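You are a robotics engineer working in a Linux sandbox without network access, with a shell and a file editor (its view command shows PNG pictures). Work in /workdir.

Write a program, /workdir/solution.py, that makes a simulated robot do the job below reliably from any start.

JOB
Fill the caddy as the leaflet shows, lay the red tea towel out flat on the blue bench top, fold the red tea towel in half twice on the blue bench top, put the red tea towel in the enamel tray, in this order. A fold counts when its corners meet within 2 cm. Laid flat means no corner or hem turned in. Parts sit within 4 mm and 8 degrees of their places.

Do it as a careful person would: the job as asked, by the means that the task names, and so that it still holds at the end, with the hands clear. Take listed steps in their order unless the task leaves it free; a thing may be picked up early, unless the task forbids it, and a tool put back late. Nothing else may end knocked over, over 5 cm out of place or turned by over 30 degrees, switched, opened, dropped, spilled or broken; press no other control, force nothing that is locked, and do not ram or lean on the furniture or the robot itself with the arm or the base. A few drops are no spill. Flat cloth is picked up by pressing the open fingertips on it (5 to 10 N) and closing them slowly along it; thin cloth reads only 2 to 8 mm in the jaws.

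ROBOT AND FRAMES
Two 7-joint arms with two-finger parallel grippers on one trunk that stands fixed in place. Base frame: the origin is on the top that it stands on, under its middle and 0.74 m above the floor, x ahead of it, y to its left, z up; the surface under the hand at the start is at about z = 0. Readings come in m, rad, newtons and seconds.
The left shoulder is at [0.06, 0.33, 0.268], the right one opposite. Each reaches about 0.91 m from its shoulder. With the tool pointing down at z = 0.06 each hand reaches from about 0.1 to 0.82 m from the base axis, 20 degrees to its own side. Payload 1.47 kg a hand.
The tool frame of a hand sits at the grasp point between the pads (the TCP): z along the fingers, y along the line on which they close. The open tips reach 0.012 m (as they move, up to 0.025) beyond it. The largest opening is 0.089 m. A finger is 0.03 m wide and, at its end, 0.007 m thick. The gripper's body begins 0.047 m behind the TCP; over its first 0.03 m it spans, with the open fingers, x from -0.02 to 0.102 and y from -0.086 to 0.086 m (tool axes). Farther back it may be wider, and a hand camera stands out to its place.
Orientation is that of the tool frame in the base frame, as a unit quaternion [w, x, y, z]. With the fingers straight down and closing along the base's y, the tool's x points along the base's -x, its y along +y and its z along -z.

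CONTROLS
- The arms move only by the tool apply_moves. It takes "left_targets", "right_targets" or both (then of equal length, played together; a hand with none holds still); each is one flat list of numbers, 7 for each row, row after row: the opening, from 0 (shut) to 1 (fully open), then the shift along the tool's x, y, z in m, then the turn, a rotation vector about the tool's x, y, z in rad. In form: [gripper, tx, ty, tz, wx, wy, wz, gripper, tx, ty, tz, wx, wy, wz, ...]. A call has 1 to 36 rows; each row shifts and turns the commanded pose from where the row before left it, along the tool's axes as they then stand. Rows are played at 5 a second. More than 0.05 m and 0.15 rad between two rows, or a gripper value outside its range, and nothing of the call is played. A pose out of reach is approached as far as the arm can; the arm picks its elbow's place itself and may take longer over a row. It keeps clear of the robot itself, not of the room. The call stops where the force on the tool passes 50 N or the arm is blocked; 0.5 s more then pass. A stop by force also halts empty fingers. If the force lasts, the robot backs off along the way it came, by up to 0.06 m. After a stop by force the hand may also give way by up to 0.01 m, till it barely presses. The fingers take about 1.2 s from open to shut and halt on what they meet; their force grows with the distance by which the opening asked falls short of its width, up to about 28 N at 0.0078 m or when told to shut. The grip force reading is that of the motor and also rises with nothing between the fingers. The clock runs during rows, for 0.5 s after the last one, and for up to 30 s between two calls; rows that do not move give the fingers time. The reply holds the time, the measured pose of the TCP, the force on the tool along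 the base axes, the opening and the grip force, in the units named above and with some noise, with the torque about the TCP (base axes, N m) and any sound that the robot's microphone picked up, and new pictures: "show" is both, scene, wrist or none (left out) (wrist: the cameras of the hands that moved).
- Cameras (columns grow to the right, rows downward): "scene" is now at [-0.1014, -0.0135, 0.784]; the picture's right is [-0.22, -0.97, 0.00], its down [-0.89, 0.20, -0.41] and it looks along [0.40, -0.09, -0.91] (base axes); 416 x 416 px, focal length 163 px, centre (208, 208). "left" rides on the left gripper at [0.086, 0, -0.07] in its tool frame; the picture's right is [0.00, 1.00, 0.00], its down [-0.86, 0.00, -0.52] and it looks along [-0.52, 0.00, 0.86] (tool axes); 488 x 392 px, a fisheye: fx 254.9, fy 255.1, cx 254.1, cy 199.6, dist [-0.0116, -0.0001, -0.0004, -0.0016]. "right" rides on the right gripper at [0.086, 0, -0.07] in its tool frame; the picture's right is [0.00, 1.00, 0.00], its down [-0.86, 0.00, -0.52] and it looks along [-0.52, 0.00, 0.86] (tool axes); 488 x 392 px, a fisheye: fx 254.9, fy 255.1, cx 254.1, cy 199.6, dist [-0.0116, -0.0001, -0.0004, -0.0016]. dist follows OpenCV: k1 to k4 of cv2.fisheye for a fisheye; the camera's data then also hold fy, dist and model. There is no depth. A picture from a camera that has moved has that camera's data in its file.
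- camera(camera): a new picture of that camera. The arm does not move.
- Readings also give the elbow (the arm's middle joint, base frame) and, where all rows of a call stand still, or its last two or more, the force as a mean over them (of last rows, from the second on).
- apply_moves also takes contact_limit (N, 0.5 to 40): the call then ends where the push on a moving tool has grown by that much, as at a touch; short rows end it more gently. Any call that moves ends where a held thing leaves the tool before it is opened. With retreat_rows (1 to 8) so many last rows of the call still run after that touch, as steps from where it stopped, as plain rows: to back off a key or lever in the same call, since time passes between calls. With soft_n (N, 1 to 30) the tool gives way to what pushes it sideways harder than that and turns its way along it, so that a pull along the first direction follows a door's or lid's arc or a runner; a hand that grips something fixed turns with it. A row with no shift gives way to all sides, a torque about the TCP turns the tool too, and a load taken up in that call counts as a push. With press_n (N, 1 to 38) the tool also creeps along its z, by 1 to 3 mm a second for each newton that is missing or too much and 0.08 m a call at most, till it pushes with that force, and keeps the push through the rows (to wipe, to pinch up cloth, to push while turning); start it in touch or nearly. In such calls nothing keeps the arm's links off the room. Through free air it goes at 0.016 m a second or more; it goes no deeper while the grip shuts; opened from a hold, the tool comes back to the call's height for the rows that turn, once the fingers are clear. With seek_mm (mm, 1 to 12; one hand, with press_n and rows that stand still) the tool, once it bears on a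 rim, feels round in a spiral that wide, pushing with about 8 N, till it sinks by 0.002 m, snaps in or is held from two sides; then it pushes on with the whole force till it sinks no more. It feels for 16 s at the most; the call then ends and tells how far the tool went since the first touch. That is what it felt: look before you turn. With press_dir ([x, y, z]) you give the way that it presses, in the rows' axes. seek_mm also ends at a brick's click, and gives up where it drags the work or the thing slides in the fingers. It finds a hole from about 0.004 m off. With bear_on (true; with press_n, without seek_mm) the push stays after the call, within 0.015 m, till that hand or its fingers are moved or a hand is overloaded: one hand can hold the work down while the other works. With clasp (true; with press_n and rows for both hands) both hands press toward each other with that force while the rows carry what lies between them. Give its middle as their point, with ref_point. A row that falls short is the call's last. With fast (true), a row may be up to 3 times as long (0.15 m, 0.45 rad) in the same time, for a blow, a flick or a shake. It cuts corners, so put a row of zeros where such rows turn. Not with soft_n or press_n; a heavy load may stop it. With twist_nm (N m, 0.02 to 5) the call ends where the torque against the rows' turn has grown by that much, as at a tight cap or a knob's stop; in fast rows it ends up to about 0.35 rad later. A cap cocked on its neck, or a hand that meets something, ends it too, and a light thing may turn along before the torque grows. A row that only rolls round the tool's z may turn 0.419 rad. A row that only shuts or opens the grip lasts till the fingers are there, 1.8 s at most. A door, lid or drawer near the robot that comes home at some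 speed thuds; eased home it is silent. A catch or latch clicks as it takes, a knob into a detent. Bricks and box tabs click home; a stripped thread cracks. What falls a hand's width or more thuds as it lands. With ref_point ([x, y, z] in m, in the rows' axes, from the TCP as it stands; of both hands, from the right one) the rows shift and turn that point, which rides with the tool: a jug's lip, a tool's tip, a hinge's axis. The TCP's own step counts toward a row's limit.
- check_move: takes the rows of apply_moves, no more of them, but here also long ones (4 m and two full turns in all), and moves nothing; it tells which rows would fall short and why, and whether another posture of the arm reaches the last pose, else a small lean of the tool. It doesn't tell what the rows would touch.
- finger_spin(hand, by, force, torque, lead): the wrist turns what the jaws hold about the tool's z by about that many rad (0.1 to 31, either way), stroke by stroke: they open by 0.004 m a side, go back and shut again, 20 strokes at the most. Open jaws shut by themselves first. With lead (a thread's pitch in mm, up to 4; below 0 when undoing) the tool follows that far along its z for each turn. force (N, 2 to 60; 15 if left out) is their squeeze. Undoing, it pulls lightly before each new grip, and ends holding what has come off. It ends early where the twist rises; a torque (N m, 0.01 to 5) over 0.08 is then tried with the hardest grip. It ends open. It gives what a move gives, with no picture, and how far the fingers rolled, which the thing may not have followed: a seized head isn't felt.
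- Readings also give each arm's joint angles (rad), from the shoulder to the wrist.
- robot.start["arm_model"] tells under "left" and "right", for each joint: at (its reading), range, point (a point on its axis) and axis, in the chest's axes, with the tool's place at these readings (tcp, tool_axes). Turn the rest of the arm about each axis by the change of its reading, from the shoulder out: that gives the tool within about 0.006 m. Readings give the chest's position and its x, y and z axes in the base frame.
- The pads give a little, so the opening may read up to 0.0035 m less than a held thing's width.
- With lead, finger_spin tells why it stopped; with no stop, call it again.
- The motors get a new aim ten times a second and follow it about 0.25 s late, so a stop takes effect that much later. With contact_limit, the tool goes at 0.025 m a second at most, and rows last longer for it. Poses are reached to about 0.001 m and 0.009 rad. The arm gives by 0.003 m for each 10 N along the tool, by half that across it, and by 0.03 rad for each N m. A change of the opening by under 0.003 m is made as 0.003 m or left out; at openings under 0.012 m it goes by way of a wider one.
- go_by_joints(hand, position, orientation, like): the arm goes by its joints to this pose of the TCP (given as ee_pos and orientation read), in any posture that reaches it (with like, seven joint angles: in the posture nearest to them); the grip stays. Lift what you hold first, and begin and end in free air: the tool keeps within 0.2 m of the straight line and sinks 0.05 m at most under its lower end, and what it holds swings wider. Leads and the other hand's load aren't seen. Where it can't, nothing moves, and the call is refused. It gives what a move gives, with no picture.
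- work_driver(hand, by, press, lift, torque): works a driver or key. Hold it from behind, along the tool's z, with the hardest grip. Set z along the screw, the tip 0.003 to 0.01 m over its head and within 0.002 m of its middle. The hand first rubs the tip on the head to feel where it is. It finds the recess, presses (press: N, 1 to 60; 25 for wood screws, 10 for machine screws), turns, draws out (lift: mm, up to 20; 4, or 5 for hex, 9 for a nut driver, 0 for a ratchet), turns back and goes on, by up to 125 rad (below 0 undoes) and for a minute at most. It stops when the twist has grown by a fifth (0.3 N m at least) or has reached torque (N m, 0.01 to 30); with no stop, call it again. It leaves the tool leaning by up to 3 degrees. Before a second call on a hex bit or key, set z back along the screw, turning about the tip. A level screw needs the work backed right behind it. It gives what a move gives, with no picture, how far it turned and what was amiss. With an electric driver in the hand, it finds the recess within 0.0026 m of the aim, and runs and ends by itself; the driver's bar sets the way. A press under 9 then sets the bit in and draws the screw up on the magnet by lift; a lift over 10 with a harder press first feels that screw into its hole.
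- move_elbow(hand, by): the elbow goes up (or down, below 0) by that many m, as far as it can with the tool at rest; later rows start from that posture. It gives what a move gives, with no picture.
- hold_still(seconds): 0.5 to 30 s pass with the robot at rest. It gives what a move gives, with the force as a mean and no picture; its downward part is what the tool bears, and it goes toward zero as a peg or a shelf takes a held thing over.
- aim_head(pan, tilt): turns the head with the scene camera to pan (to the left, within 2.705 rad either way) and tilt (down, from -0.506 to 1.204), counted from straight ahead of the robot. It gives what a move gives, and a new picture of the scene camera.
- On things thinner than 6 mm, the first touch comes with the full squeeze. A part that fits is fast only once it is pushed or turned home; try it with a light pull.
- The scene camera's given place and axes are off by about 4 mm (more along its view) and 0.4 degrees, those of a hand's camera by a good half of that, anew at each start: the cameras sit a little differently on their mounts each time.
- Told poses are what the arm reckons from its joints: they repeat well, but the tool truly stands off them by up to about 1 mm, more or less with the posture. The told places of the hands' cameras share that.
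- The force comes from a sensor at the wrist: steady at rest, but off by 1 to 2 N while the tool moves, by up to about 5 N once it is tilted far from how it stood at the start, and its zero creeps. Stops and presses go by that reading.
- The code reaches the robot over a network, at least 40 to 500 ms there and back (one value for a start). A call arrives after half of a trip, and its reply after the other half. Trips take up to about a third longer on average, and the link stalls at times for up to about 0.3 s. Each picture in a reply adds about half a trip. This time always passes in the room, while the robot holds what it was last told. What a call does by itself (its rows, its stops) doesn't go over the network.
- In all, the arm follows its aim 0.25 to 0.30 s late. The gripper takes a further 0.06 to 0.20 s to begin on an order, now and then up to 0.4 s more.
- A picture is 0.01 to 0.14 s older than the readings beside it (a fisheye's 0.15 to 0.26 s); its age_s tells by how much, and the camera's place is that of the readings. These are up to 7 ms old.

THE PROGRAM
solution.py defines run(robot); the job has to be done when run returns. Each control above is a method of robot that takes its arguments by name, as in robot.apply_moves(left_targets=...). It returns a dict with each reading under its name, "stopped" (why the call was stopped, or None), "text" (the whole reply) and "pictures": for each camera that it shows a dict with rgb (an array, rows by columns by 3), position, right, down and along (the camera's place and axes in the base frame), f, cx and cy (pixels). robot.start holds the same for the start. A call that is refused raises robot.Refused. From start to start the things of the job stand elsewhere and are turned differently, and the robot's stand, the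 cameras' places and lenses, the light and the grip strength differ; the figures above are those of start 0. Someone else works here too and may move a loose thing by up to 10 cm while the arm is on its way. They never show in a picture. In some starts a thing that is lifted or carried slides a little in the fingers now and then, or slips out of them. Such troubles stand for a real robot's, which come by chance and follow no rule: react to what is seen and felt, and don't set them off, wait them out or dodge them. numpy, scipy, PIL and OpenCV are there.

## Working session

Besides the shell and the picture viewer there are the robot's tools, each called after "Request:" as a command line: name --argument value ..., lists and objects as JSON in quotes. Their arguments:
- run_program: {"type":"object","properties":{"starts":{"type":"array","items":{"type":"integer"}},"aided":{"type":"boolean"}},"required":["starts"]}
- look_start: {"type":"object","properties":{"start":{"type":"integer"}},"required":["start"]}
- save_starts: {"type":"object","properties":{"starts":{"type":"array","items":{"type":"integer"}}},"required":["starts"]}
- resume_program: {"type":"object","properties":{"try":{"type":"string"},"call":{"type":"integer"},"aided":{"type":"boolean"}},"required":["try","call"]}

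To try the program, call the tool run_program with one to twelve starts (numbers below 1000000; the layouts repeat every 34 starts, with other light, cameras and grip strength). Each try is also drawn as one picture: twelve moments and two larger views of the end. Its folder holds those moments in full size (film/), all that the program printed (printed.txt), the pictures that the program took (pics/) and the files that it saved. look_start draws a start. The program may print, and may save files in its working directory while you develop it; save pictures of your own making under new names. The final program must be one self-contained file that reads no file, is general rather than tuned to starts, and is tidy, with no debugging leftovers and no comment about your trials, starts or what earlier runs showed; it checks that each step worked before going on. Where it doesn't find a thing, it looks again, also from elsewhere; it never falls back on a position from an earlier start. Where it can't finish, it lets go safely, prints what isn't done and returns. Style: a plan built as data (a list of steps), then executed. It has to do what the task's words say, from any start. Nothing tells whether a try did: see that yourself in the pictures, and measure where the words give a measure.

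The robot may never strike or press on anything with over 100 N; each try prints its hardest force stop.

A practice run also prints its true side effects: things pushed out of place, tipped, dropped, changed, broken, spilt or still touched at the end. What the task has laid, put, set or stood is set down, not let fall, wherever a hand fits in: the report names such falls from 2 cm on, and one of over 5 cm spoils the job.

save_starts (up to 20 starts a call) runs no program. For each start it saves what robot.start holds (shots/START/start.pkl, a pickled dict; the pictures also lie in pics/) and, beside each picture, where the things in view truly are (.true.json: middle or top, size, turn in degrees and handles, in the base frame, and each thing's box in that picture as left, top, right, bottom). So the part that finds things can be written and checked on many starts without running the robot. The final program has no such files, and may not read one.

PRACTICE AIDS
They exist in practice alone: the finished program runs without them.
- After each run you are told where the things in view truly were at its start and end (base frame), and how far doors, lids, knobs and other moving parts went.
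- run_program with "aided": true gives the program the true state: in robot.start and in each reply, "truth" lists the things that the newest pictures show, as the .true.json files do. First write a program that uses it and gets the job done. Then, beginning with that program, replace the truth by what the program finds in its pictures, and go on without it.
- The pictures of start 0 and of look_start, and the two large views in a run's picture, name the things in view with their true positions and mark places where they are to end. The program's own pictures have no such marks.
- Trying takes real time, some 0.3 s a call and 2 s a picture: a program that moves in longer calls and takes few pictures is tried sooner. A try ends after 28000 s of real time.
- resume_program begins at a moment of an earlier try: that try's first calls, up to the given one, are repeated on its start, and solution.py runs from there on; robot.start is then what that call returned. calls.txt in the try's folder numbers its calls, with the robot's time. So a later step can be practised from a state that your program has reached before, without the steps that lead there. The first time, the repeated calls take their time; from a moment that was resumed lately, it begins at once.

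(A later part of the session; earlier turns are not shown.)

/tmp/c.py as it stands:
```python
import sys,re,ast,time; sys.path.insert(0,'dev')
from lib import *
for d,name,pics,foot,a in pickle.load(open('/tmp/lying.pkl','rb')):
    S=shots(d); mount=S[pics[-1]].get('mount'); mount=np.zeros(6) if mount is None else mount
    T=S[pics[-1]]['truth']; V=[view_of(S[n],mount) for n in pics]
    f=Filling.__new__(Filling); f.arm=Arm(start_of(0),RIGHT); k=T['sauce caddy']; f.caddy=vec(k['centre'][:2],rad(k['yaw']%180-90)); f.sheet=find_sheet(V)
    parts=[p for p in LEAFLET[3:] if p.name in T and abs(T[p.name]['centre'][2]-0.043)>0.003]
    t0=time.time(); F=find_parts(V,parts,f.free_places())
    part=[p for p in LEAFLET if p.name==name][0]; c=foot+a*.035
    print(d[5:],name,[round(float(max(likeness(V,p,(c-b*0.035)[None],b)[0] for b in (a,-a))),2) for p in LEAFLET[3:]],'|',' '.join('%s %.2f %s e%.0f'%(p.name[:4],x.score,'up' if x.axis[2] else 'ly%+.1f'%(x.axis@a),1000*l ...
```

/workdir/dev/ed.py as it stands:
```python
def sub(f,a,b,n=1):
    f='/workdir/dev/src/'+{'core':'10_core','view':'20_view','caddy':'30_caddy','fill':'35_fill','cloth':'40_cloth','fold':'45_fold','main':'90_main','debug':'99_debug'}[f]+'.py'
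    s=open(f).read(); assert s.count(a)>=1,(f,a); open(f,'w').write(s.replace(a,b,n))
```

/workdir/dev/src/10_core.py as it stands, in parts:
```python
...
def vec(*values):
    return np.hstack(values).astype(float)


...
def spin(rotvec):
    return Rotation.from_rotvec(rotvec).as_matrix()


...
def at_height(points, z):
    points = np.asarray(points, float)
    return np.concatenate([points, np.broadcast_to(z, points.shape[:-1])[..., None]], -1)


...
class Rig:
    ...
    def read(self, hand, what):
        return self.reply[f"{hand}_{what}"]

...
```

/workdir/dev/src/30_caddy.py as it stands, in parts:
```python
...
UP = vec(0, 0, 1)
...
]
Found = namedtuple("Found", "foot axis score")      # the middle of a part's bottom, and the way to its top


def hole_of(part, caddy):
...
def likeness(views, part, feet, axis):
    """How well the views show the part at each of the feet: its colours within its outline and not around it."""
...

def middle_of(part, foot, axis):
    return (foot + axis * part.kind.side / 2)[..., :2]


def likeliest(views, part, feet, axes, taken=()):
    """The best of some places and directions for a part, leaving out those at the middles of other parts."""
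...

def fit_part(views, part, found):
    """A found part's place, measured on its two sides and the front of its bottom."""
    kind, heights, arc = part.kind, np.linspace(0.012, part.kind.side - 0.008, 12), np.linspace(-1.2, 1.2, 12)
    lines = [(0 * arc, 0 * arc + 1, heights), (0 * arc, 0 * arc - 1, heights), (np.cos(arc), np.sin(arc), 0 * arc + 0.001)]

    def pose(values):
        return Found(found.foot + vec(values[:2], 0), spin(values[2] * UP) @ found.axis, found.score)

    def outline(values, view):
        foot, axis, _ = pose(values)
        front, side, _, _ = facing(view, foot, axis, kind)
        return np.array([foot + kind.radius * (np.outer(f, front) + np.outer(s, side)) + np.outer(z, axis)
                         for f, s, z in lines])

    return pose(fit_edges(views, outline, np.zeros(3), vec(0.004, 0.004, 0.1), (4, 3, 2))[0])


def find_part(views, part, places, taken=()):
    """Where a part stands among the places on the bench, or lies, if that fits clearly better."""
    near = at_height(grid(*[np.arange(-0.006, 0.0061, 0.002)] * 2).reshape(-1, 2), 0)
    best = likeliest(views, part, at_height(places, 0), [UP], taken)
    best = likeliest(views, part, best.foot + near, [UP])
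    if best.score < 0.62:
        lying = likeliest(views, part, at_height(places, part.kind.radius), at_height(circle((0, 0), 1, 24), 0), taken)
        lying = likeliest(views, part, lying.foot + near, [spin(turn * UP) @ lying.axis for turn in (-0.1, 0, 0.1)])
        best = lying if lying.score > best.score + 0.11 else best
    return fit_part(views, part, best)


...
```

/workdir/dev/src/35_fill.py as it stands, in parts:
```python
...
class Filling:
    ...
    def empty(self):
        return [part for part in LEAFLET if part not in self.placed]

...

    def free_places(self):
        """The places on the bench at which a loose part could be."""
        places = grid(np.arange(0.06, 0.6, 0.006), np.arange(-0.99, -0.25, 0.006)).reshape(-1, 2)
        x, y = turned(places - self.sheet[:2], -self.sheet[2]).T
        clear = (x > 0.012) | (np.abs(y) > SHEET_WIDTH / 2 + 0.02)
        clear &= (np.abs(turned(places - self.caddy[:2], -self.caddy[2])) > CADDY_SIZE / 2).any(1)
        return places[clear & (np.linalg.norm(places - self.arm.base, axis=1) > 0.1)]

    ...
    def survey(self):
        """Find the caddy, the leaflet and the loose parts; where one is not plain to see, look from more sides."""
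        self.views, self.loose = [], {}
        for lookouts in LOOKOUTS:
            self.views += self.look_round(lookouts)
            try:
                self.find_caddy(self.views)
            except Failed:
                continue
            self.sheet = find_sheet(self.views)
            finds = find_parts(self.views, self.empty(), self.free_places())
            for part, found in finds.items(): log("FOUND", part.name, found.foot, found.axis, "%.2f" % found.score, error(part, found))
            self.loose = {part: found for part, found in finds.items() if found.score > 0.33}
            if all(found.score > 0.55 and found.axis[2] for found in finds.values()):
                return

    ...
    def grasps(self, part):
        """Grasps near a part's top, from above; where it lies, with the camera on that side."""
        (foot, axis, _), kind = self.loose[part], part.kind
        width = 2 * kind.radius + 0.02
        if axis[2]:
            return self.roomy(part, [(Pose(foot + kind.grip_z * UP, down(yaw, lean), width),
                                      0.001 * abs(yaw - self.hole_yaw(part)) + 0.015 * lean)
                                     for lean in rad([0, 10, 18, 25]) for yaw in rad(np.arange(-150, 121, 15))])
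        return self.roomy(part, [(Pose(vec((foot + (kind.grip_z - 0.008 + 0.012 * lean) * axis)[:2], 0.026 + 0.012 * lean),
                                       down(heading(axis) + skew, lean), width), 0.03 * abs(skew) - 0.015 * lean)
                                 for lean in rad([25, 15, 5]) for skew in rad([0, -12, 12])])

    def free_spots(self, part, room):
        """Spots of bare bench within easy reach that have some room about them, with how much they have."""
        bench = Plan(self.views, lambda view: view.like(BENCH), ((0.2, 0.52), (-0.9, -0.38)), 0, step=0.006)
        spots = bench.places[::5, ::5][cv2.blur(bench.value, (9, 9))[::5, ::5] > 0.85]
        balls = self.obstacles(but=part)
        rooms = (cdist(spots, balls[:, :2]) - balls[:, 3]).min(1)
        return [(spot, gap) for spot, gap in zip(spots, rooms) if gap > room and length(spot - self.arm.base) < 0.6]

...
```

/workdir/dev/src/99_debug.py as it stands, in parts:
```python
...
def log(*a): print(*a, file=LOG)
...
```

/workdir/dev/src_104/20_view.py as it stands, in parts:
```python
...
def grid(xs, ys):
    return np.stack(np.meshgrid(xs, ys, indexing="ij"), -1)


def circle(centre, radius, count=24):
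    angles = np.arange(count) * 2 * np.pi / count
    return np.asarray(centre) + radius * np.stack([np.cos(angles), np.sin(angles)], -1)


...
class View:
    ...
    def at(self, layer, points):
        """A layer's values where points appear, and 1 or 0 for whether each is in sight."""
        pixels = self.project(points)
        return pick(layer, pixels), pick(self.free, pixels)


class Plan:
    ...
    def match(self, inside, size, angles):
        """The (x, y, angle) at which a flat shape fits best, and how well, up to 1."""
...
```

View /tmp/o.png

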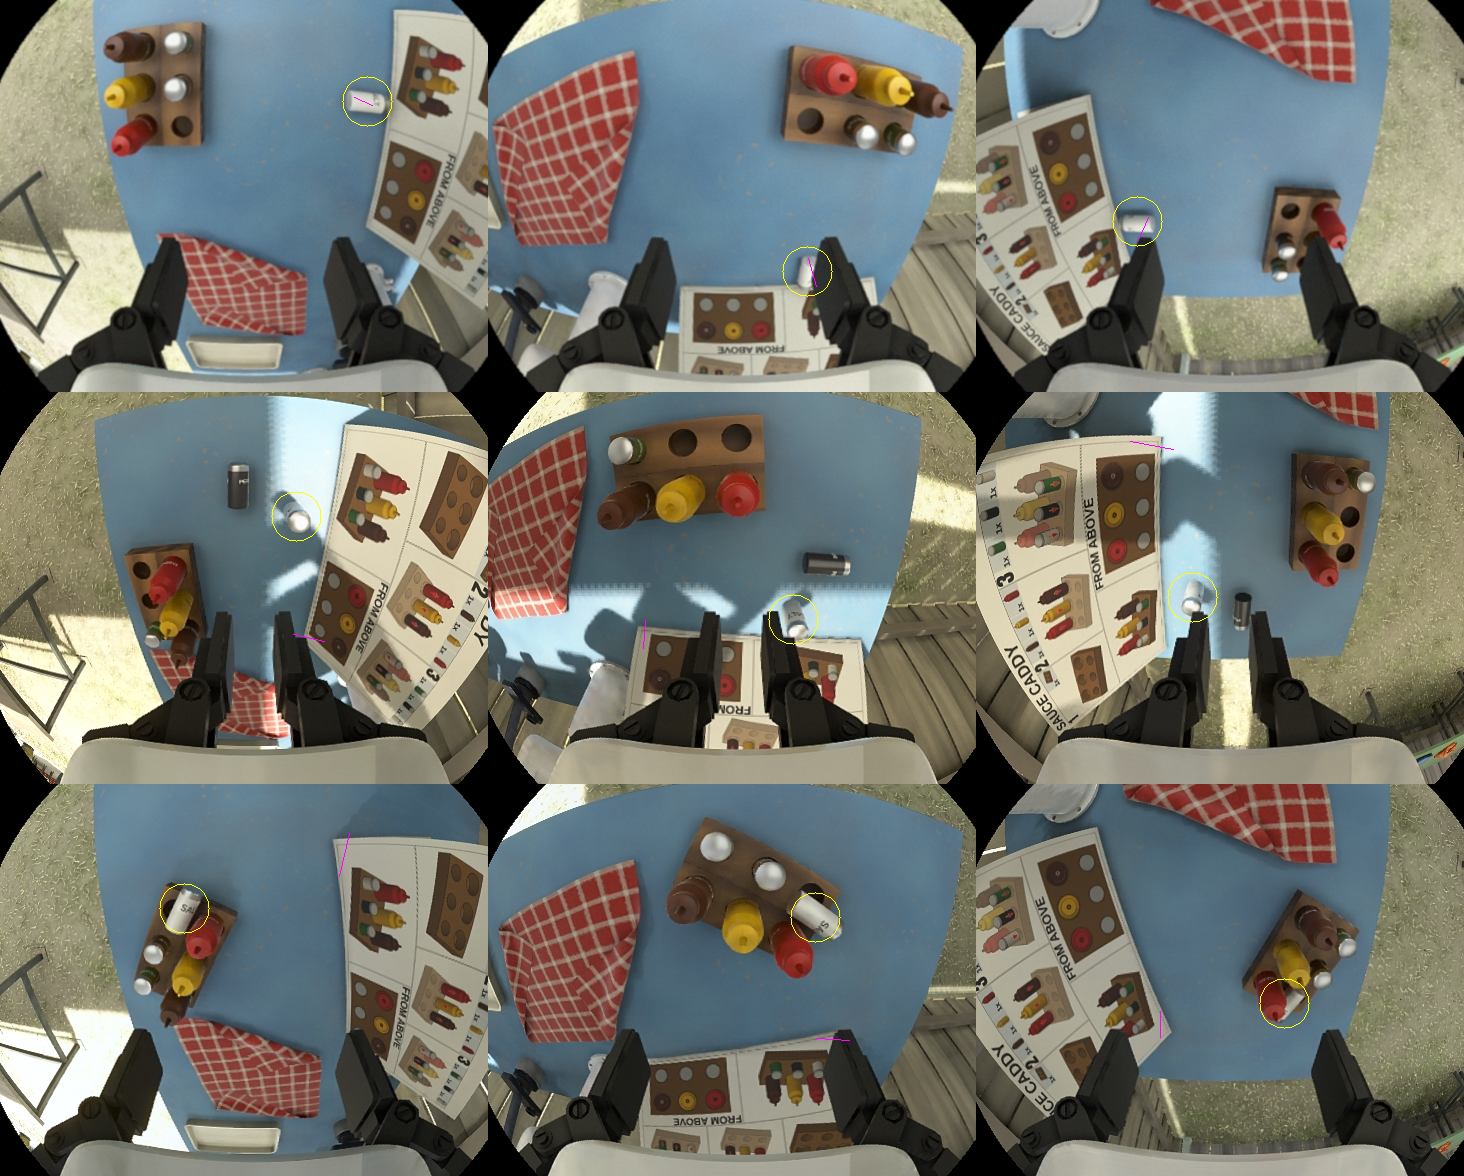

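```bash
cd /workdir/dev; python3 - <<'E'
import re
p='src/30_caddy.py'; s=open(p).read()
a=s.index('def middle_of'); b=s.index('def fit_part')
s=s[:a]+'''def likeliest(views, part, feet, axes, free):
    """The best of some places and directions for a part whose middle and top are to be on free places too."""
    scores = np.array([likeness(views, part, feet, axis)
                       * np.all([free((feet + axis * z)[:, :2]) for z in (part.kind.side / 2, part.kind.side)], 0)
                       for axis in axes])
    which, where = np.unravel_index(scores.argmax(), scores.shape)
    return Found(feet[where], axes[which], scores.max())


'''+s[b:]
a=s.index('def find_part(')
s=s[:a]+'''def find_part(views, part, free):
    """Where a part stands, or lies, if that fits clearly better; free tells which places on the bench it could be at."""
    places = grid(np.arange(0.06, 0.6, 0.006), np.arange(-0.99, -0.25, 0.006)).reshape(-1, 2)
    places, near = places[free(places)], at_height(grid(*[np.arange(-0.006, 0.0061, 0.002)] * 2).reshape(-1, 2), 0)
    best = likeliest(views, part, at_height(places, 0), [UP], free)
    best = likeliest(views, part, best.foot + near, [UP], free)
    if best.score < PLAIN:
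        lying = likeliest(views, part, at_height(places, part.kind.radius), at_height(circle((0, 0), 1, 24), 0), free)
        lying = likeliest(views, part, lying.foot + near, [spin(turn * UP) @ lying.axis for turn in (-0.1, 0, 0.1)], free)
        best = lying if lying.score > best.score + 0.11 else best
    return fit_part(views, part, best)


def middle_of(part, found):
    return (found.foot + found.axis * part.kind.side / 2)[:2]


def find_parts(views, parts, free):
    """Where each part is; of two that seem to be in one place, the less likely one is sought elsewhere."""
    def untaken(places):
        return free(places) & (cdist(places, np.reshape(taken, (-1, 2))) > 0.025).all(1)

    finds, taken = {part: find_part(views, part, free) for part in parts}, []
    for part in sorted(parts, key=lambda part: -finds[part].score):
        if not untaken(middle_of(part, finds[part])[None]):
            finds[part] = find_part(views, part, untaken)
        taken.append(middle_of(part, finds[part]))
    return finds
'''
s=s.replace('''Found = namedtuple("Found", "foot axis score")      # the middle of a part's bottom, and the way to its top
''','''Found = namedtuple("Found", "foot axis score")      # the middle of a part's bottom, and the way to its top
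PLAIN = 0.62        # the score from which a part is plain to see
''')
open(p,'w').write(s)
from ed import sub
sub('fill','''    def free_places(self):
        """The places on the bench at which a loose part could be."""
        places = grid(np.arange(0.06, 0.6, 0.006), np.arange(-0.99, -0.25, 0.006)).reshape(-1, 2)
''','''    def is_free(self, places):
        """For places on the bench, whether a loose part could be there."""
''')
sub('fill','return places[clear & (np.linalg.norm(places - self.arm.base, axis=1) > 0.1)]','return clear & (np.linalg.norm(places - self.arm.base, axis=1) > 0.1)')
sub('fill','self.empty(), self.free_places())','self.empty(), self.is_free)')
sub('fill','found.score > 0.55 and found.axis[2]','found.score > PLAIN and found.axis[2]')
sub('fill','''        (foot, axis, _), kind = self.loose[part], part.kind
        middle, spots = vec(middle_of(part, foot, axis), 0.027), self.free_spots(part, kind.height / 2 + 0.01)''','''        axis, kind = self.loose[part].axis, part.kind
        middle, spots = vec(middle_of(part, self.loose[part]), 0.027), self.free_spots(part, kind.height / 2 + 0.01)''')
E
cd ..; grep -n free_places dev/*.py | cut -c1-120; sed -i 's/f.free_places()/f.is_free/' /tmp/c.py; OMP_NUM_THREADS=1 python3 /tmp/c.py; for d in runs/{08,09,10,11}*_start*; do grep -B3 "held thing left" $d/log.txt 2>/dev/null | grep -A1 "apply r" | tail -2 | tr '\n' ' ' | sed -E 's/F \[.*w / w /; s/ t .*row/ row/; s/\(right.*//' | grep . ; done | awk '{print $6,$8,$11,$12}' | sort | uniq -c
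```

```text
dev/evs.py:13:    finds=f.find_parts() if hasattr(f,'find_parts') else {p:find_part(f.views,p,f.free_places()) for p in 
dev/final_v1.py:641:    def free_places(self):
dev/final_v1.py:676:            finds = {part: find_part(self.views, part, self.free_places()) for part in self.empty()}
062_start21 herb pot [0.76, 0.08, 0.18] | herb 0.82 ly+1.0 e1 pepp 0.71 up e4 salt 0.64 up e2 5.0s
062_start21 pepper pot [0.2, 0.68, 0.45] | pepp 0.71 ly+1.0 e2 salt 0.61 up e1 6.8s
062_start21 salt pot [0.05, 0.25, 0.66] | salt 0.61 up e27 2.8s
063_start1 pepper pot [0.2, 0.61, 0.48] | pepp 0.69 ly+1.0 e1 salt 0.77 up e2 3.7s
071_start6 pepper pot [0.19, 0.58, 0.43] | pepp 0.66 ly+1.0 e0 salt 0.86 up e2 3.1s
074_start6 salt pot [0.2, 0.28, 0.86] | salt 0.94 ly-1.0 e1 2.9s
078_start43 pepper pot [0.16, 0.61, 0.31] | pepp 0.65 ly+1.0 e3 salt 0.75 up e1 3.7s
089_start221 herb pot [0.67, 0.0, 0.25] | herb 0.70 ly+1.0 e1 pepp 0.84 up e2 salt 0.88 up e8 3.4s
090_start322 salt pot [0.18, 0.19, 0.91] | salt 0.91 ly+1.0 e2 2.8s
094_start1026 pepper pot [0.21, 0.62, 0.47] | pepp 0.65 ly+1.0 e1 salt 0.58 up e1 5.7s
104_start310 herb pot [0.72, 0.03, 0.26] | herb 0.84 ly+1.0 e2 pepp 0.78 up e3 salt 0.89 up e1 3.5s
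104_start314 salt pot [0.18, 0.23, 0.89] | salt 0.93 ly+1.0 e5 3.1s
104_start333 salt pot [0.15, 0.23, 0.72] | salt 0.42 ly-0.4 e323 2.7s
113_start413 salt pot [0.2, 0.25, 0.92] | salt 0.95 ly-1.0 e2 3.1s
113_start419 herb pot [0.56, -0.04, 0.12] | herb 0.75 ly+1.0 e1 pepp 0.86 up e2 salt 0.75 up e1 3.4s
113_start426 herb pot [0.6, -0.06, 0.16] | herb 0.77 ly+1.0 e2 pepp 0.84 up e4 salt 0.81 up e2 3.7s
113_start431 pepper pot [0.18, 0.65, 0.42] | pepp 0.71 ly+1.0 e3 salt 0.79 up e3 2.6s
113_start435 salt pot [0.19, 0.22, 0.91] | salt 0.95 ly+1.0 e3 2.2s
113_start438 pepper pot [0.18, 0.61, 0.41] | pepp 0.63 ly+1.0 e1 salt 0.83 up e1 3.3s
113_start441 salt pot [0.18, 0.2, 0.98] | salt 0.98 ly+1.0 e0 3.2s
      1 0.0139] the  
      1 0.0147] the  
      1 0.0149] the  
      1 0.0151] the  
      1 0.0152] the  
      5 0.0153] the  
      5 0.0154] the  
      4 0.0155] the  
      2 0.0156] the  
      5 0.0157] the  
      2 0.0159] the  
      1 0.015] the  
      2 0.0161] the  
      1 0.0162] the  
      1 0.0165] the  
      2 0.0167] the  
      1 0.0168] the  
      1 0.0171] the  
      1 0.0175] the  
      1 0.0176] the  
      1 0.0178] the  
      1 0.017] the  
      1 0.0189] the  
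      1 0.1578] the  
      1 0.1852] the  
      1 0.186] the  
      1 0.1976] the  
      1 0.2002] the  
      1 0.201] the  
      1 0.2041] the  
      1 0.2071] the  
      1 0.2079] the  
      1 0.2084] the  
      1 0.2097] the  
      1 0.2354] the  
```

```bash
cd /workdir; python3 - <<'E'
import glob,re,ast
for d in sorted(glob.glob('runs/*_start*')):
    try: L=open(d+'/log.txt').read().split('\n')
    except: continue
    if int(d[5:8])<50: continue
    step=''
    for i,l in enumerate(L):
        if l.startswith('STEP'): step=l[5:30]
        if 'held thing left' in l and l.startswith('  >>'):
            P=lambda x: ast.literal_eval(re.search(r'\[.*?\]',x).group())
            try: a=P([x for x in L[:i] if re.match(r'  #\d+ (apply|go_by) r',x)][-1]); b=P([x for x in L[i:] if re.match(r'  #\d+ apply r',x)][0])
            except: continue
            if b[2]>0.03: print(d[5:],step,re.search(r'row \d+',l).group(),[round(x,2) for x in a],[round(x,2) for x in b])
E
```

```text
059_start51  row 4 [0.22, -0.67, 0.09] [0.22, -0.67, 0.23]
059_start55  row 4 [0.38, -0.51, 0.06] [0.38, -0.51, 0.21]
059_start56  row 4 [0.33, -0.51, 0.09] [0.33, -0.51, 0.23]
060_start17  row 5 [0.22, -0.67, 0.09] [0.22, -0.67, 0.19]
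060_start6  row 5 [0.34, -0.42, 0.09] [0.34, -0.42, 0.19]
061_start12  row 5 [0.17, -0.91, 0.03] [0.17, -0.91, 0.14]
062_start13  row 17 [0.2, -0.81, 0.24] [0.2, -0.8, 0.21]
062_start21  row 5 [0.27, -0.69, 0.03] [0.27, -0.69, 0.13]
063_start1  row 6 [0.31, -0.48, 0.06] [0.31, -0.48, 0.21]
063_start6  row 5 [0.35, -0.72, 0.06] [0.35, -0.72, 0.18]
064_start7  row 4 [0.12, -0.47, 0.09] [0.12, -0.47, 0.18]
064_start7  row 5 [0.12, -0.47, 0.09] [0.12, -0.47, 0.2]
065_start4 turn_strip call 185 row 2 [0.54, -0.18, 0.02] [0.54, -0.18, 0.06]
070_start4 put the mustard bottle in row 4 [0.29, -0.55, 0.09] [0.29, -0.55, 0.18]
070_start7 put the pepper pot in the row 1 [0.35, -0.8, 0.21] [0.35, -0.8, 0.21]
071_start12 turn the folded towel to  row 2 [0.51, -0.17, 0.02] [0.51, -0.17, 0.06]
071_start16 turn the folded towel to  row 2 [0.55, -0.14, 0.02] [0.55, -0.14, 0.06]
071_start2 turn the folded towel to  row 2 [0.51, -0.18, 0.02] [0.51, -0.18, 0.06]
071_start20 turn the folded towel to  row 2 [0.55, -0.17, 0.02] [0.55, -0.17, 0.06]
071_start23 turn the towel's hems to  row 2 [0.46, -0.19, 0.02] [0.46, -0.19, 0.06]
071_start6 put the pepper pot in the row 6 [0.35, -0.72, 0.06] [0.35, -0.72, 0.19]
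074_start16 put the relish bottle in  row 6 [0.24, -0.71, 0.09] [0.24, -0.71, 0.24]
074_start2 turn the towel's hems to  row 2 [0.51, -0.24, 0.02] [0.51, -0.24, 0.06]
074_start26 put the mustard bottle in row 8 [0.29, -0.61, 0.23] [0.46, -0.72, 0.24]
074_start4 turn the folded towel to  row 2 [0.54, -0.18, 0.02] [0.54, -0.18, 0.06]
074_start6 put the salt pot in the c row 5 [0.27, -0.71, 0.06] [0.27, -0.71, 0.17]
074_start7 put the herb pot in the c row 6 [0.28, -0.79, 0.06] [0.28, -0.79, 0.21]
078_start12 turn the folded towel to  row 2 [0.54, -0.17, 0.02] [0.54, -0.17, 0.06]
078_start32 turn the folded towel to  row 2 [0.54, -0.18, 0.02] [0.54, -0.17, 0.06]
078_start35 turn the folded towel to  row 2 [0.54, -0.14, 0.02] [0.54, -0.14, 0.06]
078_start37 turn the folded towel to  row 2 [0.54, -0.18, 0.02] [0.54, -0.18, 0.06]
078_start43 put the pepper pot in the row 5 [0.27, -0.55, 0.06] [0.27, -0.55, 0.18]
079_start34 put the relish bottle in  row 6 [0.4, -0.83, 0.09] [0.4, -0.83, 0.22]
079_start48 turn the folded towel to  row 2 [0.54, -0.18, 0.02] [0.54, -0.18, 0.06]
088_start35 turn the folded towel to  row 2 [0.54, -0.14, 0.02] [0.54, -0.14, 0.06]
088_start36 turn the folded towel to  row 2 [0.54, -0.18, 0.02] [0.54, -0.18, 0.06]
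088_start36 turn the folded towel to  row 2 [0.51, -0.18, 0.02] [0.51, -0.18, 0.06]
088_start41 put the tomato sauce bott row 5 [0.12, -0.47, 0.09] [0.12, -0.47, 0.19]
088_start41 put the tomato sauce bott row 5 [0.12, -0.47, 0.09] [0.12, -0.47, 0.2]
088_start41 put the tomato sauce bott row 9 [0.12, -0.47, 0.23] [0.31, -0.62, 0.24]
088_start49 turn the folded towel to  row 2 [0.54, -0.18, 0.02] [0.54, -0.18, 0.06]
088_start59 turn the folded towel to  row 2 [0.54, -0.18, 0.02] [0.54, -0.18, 0.06]
088_start64 put the mustard bottle in row 5 [0.25, -0.61, 0.09] [0.25, -0.61, 0.2]
088_start65 turn the folded towel to  row 2 [0.54, -0.14, 0.02] [0.54, -0.14, 0.06]
089_start206 put the mustard bottle in row 5 [0.32, -0.84, 0.09] [0.32, -0.84, 0.19]
089_start211 turn the folded towel to  row 2 [0.5, -0.18, 0.02] [0.5, -0.18, 0.06]
089_start211 turn the towel's hems to  row 2 [0.46, -0.24, 0.02] [0.46, -0.24, 0.06]
089_start212 put the tomato sauce bott row 5 [0.31, -0.52, 0.09] [0.31, -0.52, 0.19]
089_start221 put the herb pot in the c row 5 [0.31, -0.69, 0.06] [0.31, -0.69, 0.16]
089_start221 put the salt pot in the c row 5 [0.28, -0.85, 0.06] [0.29, -0.84, 0.16]
089_start221 turn the folded towel to  row 2 [0.55, -0.18, 0.02] [0.55, -0.18, 0.06]
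089_start221 turn the towel's hems to  row 2 [0.51, -0.24, 0.02] [0.51, -0.24, 0.06]
089_start49 turn the folded towel to  row 2 [0.55, -0.18, 0.01] [0.54, -0.18, 0.06]
089_start57 put the mustard bottle in row 6 [0.16, -0.73, 0.09] [0.16, -0.73, 0.24]
089_start57 put the salt pot in the c row 6 [0.17, -0.48, 0.06] [0.17, -0.48, 0.2]
089_start57 turn the towel's hems to  row 2 [0.47, -0.19, 0.02] [0.47, -0.19, 0.06]
089_start57 turn the towel's hems to  row 2 [0.45, -0.19, 0.02] [0.45, -0.19, 0.06]
089_start64 put the mustard bottle in row 5 [0.25, -0.61, 0.09] [0.25, -0.61, 0.2]
089_start67 turn the towel's hems to  row 2 [0.47, -0.19, 0.02] [0.47, -0.19, 0.06]
090_start206 turn the folded towel to  row 2 [0.51, -0.18, 0.02] [0.51, -0.18, 0.06]
090_start306 turn the folded towel to  row 2 [0.55, -0.18, 0.02] [0.55, -0.18, 0.06]
090_start310 put the mustard bottle in row 5 [0.29, -0.55, 0.09] [0.29, -0.55, 0.19]
090_start310 put the pepper pot in the row 6 [0.36, -0.53, 0.06] [0.36, -0.53, 0.19]
090_start310 turn the folded towel to  row 2 [0.55, -0.18, 0.02] [0.55, -0.18, 0.06]
090_start316 turn the towel's hems to  row 2 [0.52, -0.24, 0.02] [0.52, -0.24, 0.06]
090_start320 turn the folded towel to  row 2 [0.55, -0.18, 0.02] [0.55, -0.18, 0.06]
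090_start322 put the salt pot in the c row 6 [0.29, -0.39, 0.06] [0.29, -0.39, 0.21]
090_start324 put the mustard bottle in row 5 [0.31, -0.6, 0.09] [0.31, -0.6, 0.19]
090_start324 turn the towel's hems to  row 2 [0.52, -0.24, 0.02] [0.52, -0.24, 0.06]
090_start67 turn the folded towel to  row 2 [0.5, -0.14, 0.01] [0.5, -0.14, 0.06]
092_start306 turn the folded towel to  row 2 [0.55, -0.18, 0.02] [0.55, -0.18, 0.06]
092_start310 turn the folded towel to  row 2 [0.54, -0.18, 0.02] [0.54, -0.18, 0.06]
092_start313 turn the folded towel to  row 2 [0.5, -0.18, 0.02] [0.5, -0.18, 0.06]
092_start314 turn the folded towel to  row 2 [0.55, -0.14, 0.02] [0.55, -0.14, 0.06]
092_start314 turn the folded towel to  row 2 [0.51, -0.14, 0.02] [0.51, -0.14, 0.06]
092_start322 turn the folded towel to  row 2 [0.55, -0.14, 0.02] [0.55, -0.14, 0.06]
092_start329 turn the folded towel to  row 2 [0.5, -0.14, 0.02] [0.5, -0.14, 0.06]
092_start329 turn the folded towel to  row 2 [0.46, -0.14, 0.02] [0.46, -0.14, 0.06]
092_start333 turn the folded towel to  row 2 [0.55, -0.18, 0.02] [0.55, -0.18, 0.06]
092_start333 turn the towel's hems to  row 2 [0.52, -0.24, 0.02] [0.52, -0.24, 0.06]
094_start1026 put the pepper pot in the row 6 [0.35, -0.72, 0.06] [0.35, -0.72, 0.21]
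104_start1035 turn the folded towel to  row 2 [0.55, -0.17, 0.02] [0.55, -0.17, 0.06]
104_start1040 turn the folded towel to  row 2 [0.55, -0.18, 0.02] [0.54, -0.18, 0.06]
104_start1041 put the tomato sauce bott row 5 [0.51, -0.6, 0.09] [0.51, -0.6, 0.2]
104_start1041 turn the folded towel to  row 2 [0.55, -0.18, 0.02] [0.55, -0.18, 0.06]
104_start310 put the relish bottle in  row 5 [0.27, -0.71, 0.09] [0.27, -0.71, 0.19]
104_start310 put the tomato sauce bott row 6 [0.27, -0.47, 0.09] [0.27, -0.47, 0.23]
104_start310 put the herb pot in the c row 6 [0.31, -0.82, 0.06] [0.31, -0.82, 0.2]
104_start313 turn the folded towel to  row 2 [0.5, -0.18, 0.02] [0.5, -0.18, 0.06]
104_start313 turn the folded towel to  row 2 [0.46, -0.18, 0.01] [0.46, -0.18, 0.06]
104_start314 put the salt pot in the c row 6 [0.33, -0.45, 0.06] [0.33, -0.45, 0.18]
104_start314 put the salt pot in the c row 6 [0.33, -0.45, 0.06] [0.33, -0.45, 0.21]
104_start314 turn the folded towel to  row 2 [0.55, -0.14, 0.02] [0.55, -0.14, 0.06]
104_start318 turn the folded towel to  row 2 [0.55, -0.18, 0.02] [0.55, -0.18, 0.06]
112_start310 turn the folded towel to  row 2 [0.55, -0.18, 0.02] [0.54, -0.18, 0.06]
112_start400 turn the folded towel to  row 2 [0.55, -0.18, 0.02] [0.55, -0.17, 0.06]
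112_start404 put the relish bottle in  row 6 [0.28, -0.69, 0.09] [0.28, -0.69, 0.21]
112_start405 turn the folded towel to  row 2 [0.55, -0.14, 0.02] [0.55, -0.14, 0.06]
112_start406 turn the folded towel to  row 2 [0.55, -0.18, 0.02] [0.55, -0.18, 0.06]
112_start407 put the relish bottle in  row 5 [0.19, -0.51, 0.09] [0.19, -0.51, 0.19]
112_start408 turn the towel's hems to  row 2 [0.52, -0.23, 0.02] [0.52, -0.23, 0.06]
112_start409 turn the folded towel to  row 2 [0.55, -0.14, 0.02] [0.55, -0.14, 0.06]
112_start410 turn the folded towel to  row 2 [0.52, -0.18, 0.02] [0.51, -0.18, 0.06]
113_start412 put the salt pot in the c row 6 [0.26, -0.64, 0.06] [0.26, -0.63, 0.21]
113_start412 turn the folded towel to  row 2 [0.55, -0.18, 0.01] [0.54, -0.18, 0.06]
113_start412 turn the towel's hems to  row 2 [0.51, -0.24, 0.02] [0.51, -0.24, 0.06]
113_start413 put the tomato sauce bott row 6 [0.54, -0.51, 0.09] [0.54, -0.51, 0.22]
113_start413 put the salt pot in the c row 6 [0.35, -0.63, 0.06] [0.35, -0.63, 0.21]
113_start414 turn the folded towel to  row 2 [0.55, -0.14, 0.02] [0.55, -0.14, 0.06]
113_start414 turn the towel's hems to  row 2 [0.51, -0.19, 0.02] [0.51, -0.19, 0.06]
113_start419 put the salt pot in the c row 5 [0.39, -0.75, 0.06] [0.39, -0.75, 0.16]
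113_start422 turn the folded towel to  row 2 [0.55, -0.18, 0.02] [0.54, -0.18, 0.06]
113_start431 turn the folded towel to  row 2 [0.5, -0.14, 0.01] [0.5, -0.14, 0.06]
113_start435 turn the folded towel to  row 2 [0.55, -0.18, 0.02] [0.55, -0.18, 0.06]
```

```bash
cd /workdir && cat dev/build.sh && wc -l dev/src/*.py && ls runs | tail -5
```

```text
#!/bin/bash
# build.sh 'line'...  : dev build with a custom run(); 'main' : the real run() with logging; no arguments: the final program
cd /workdir
if [ $# -eq 0 ]; then python3 dev/final.py; else
cat dev/src/[1-9]*.py > solution.py
{ echo; echo 'main=run'; echo 'def run(robot):'; echo '    robot=Spy(robot)'; echo '    try:'; for l in "$@"; do echo "        $l"; done; echo '    except Exception: log("CRASH",traceback.format_exc())'; } >> solution.py
fi; python3 -m py_compile solution.py
  344 dev/src/10_core.py
  132 dev/src/20_view.py
  172 dev/src/30_caddy.py
  321 dev/src/35_fill.py
  129 dev/src/40_cloth.py
  395 dev/src/45_fold.py
   51 dev/src/90_main.py
   46 dev/src/97_exp.py
    2 dev/src/98_known.py
  123 dev/src/99_debug.py
 1715 total
113_start428
113_start431
113_start435
113_start438
113_start441
```

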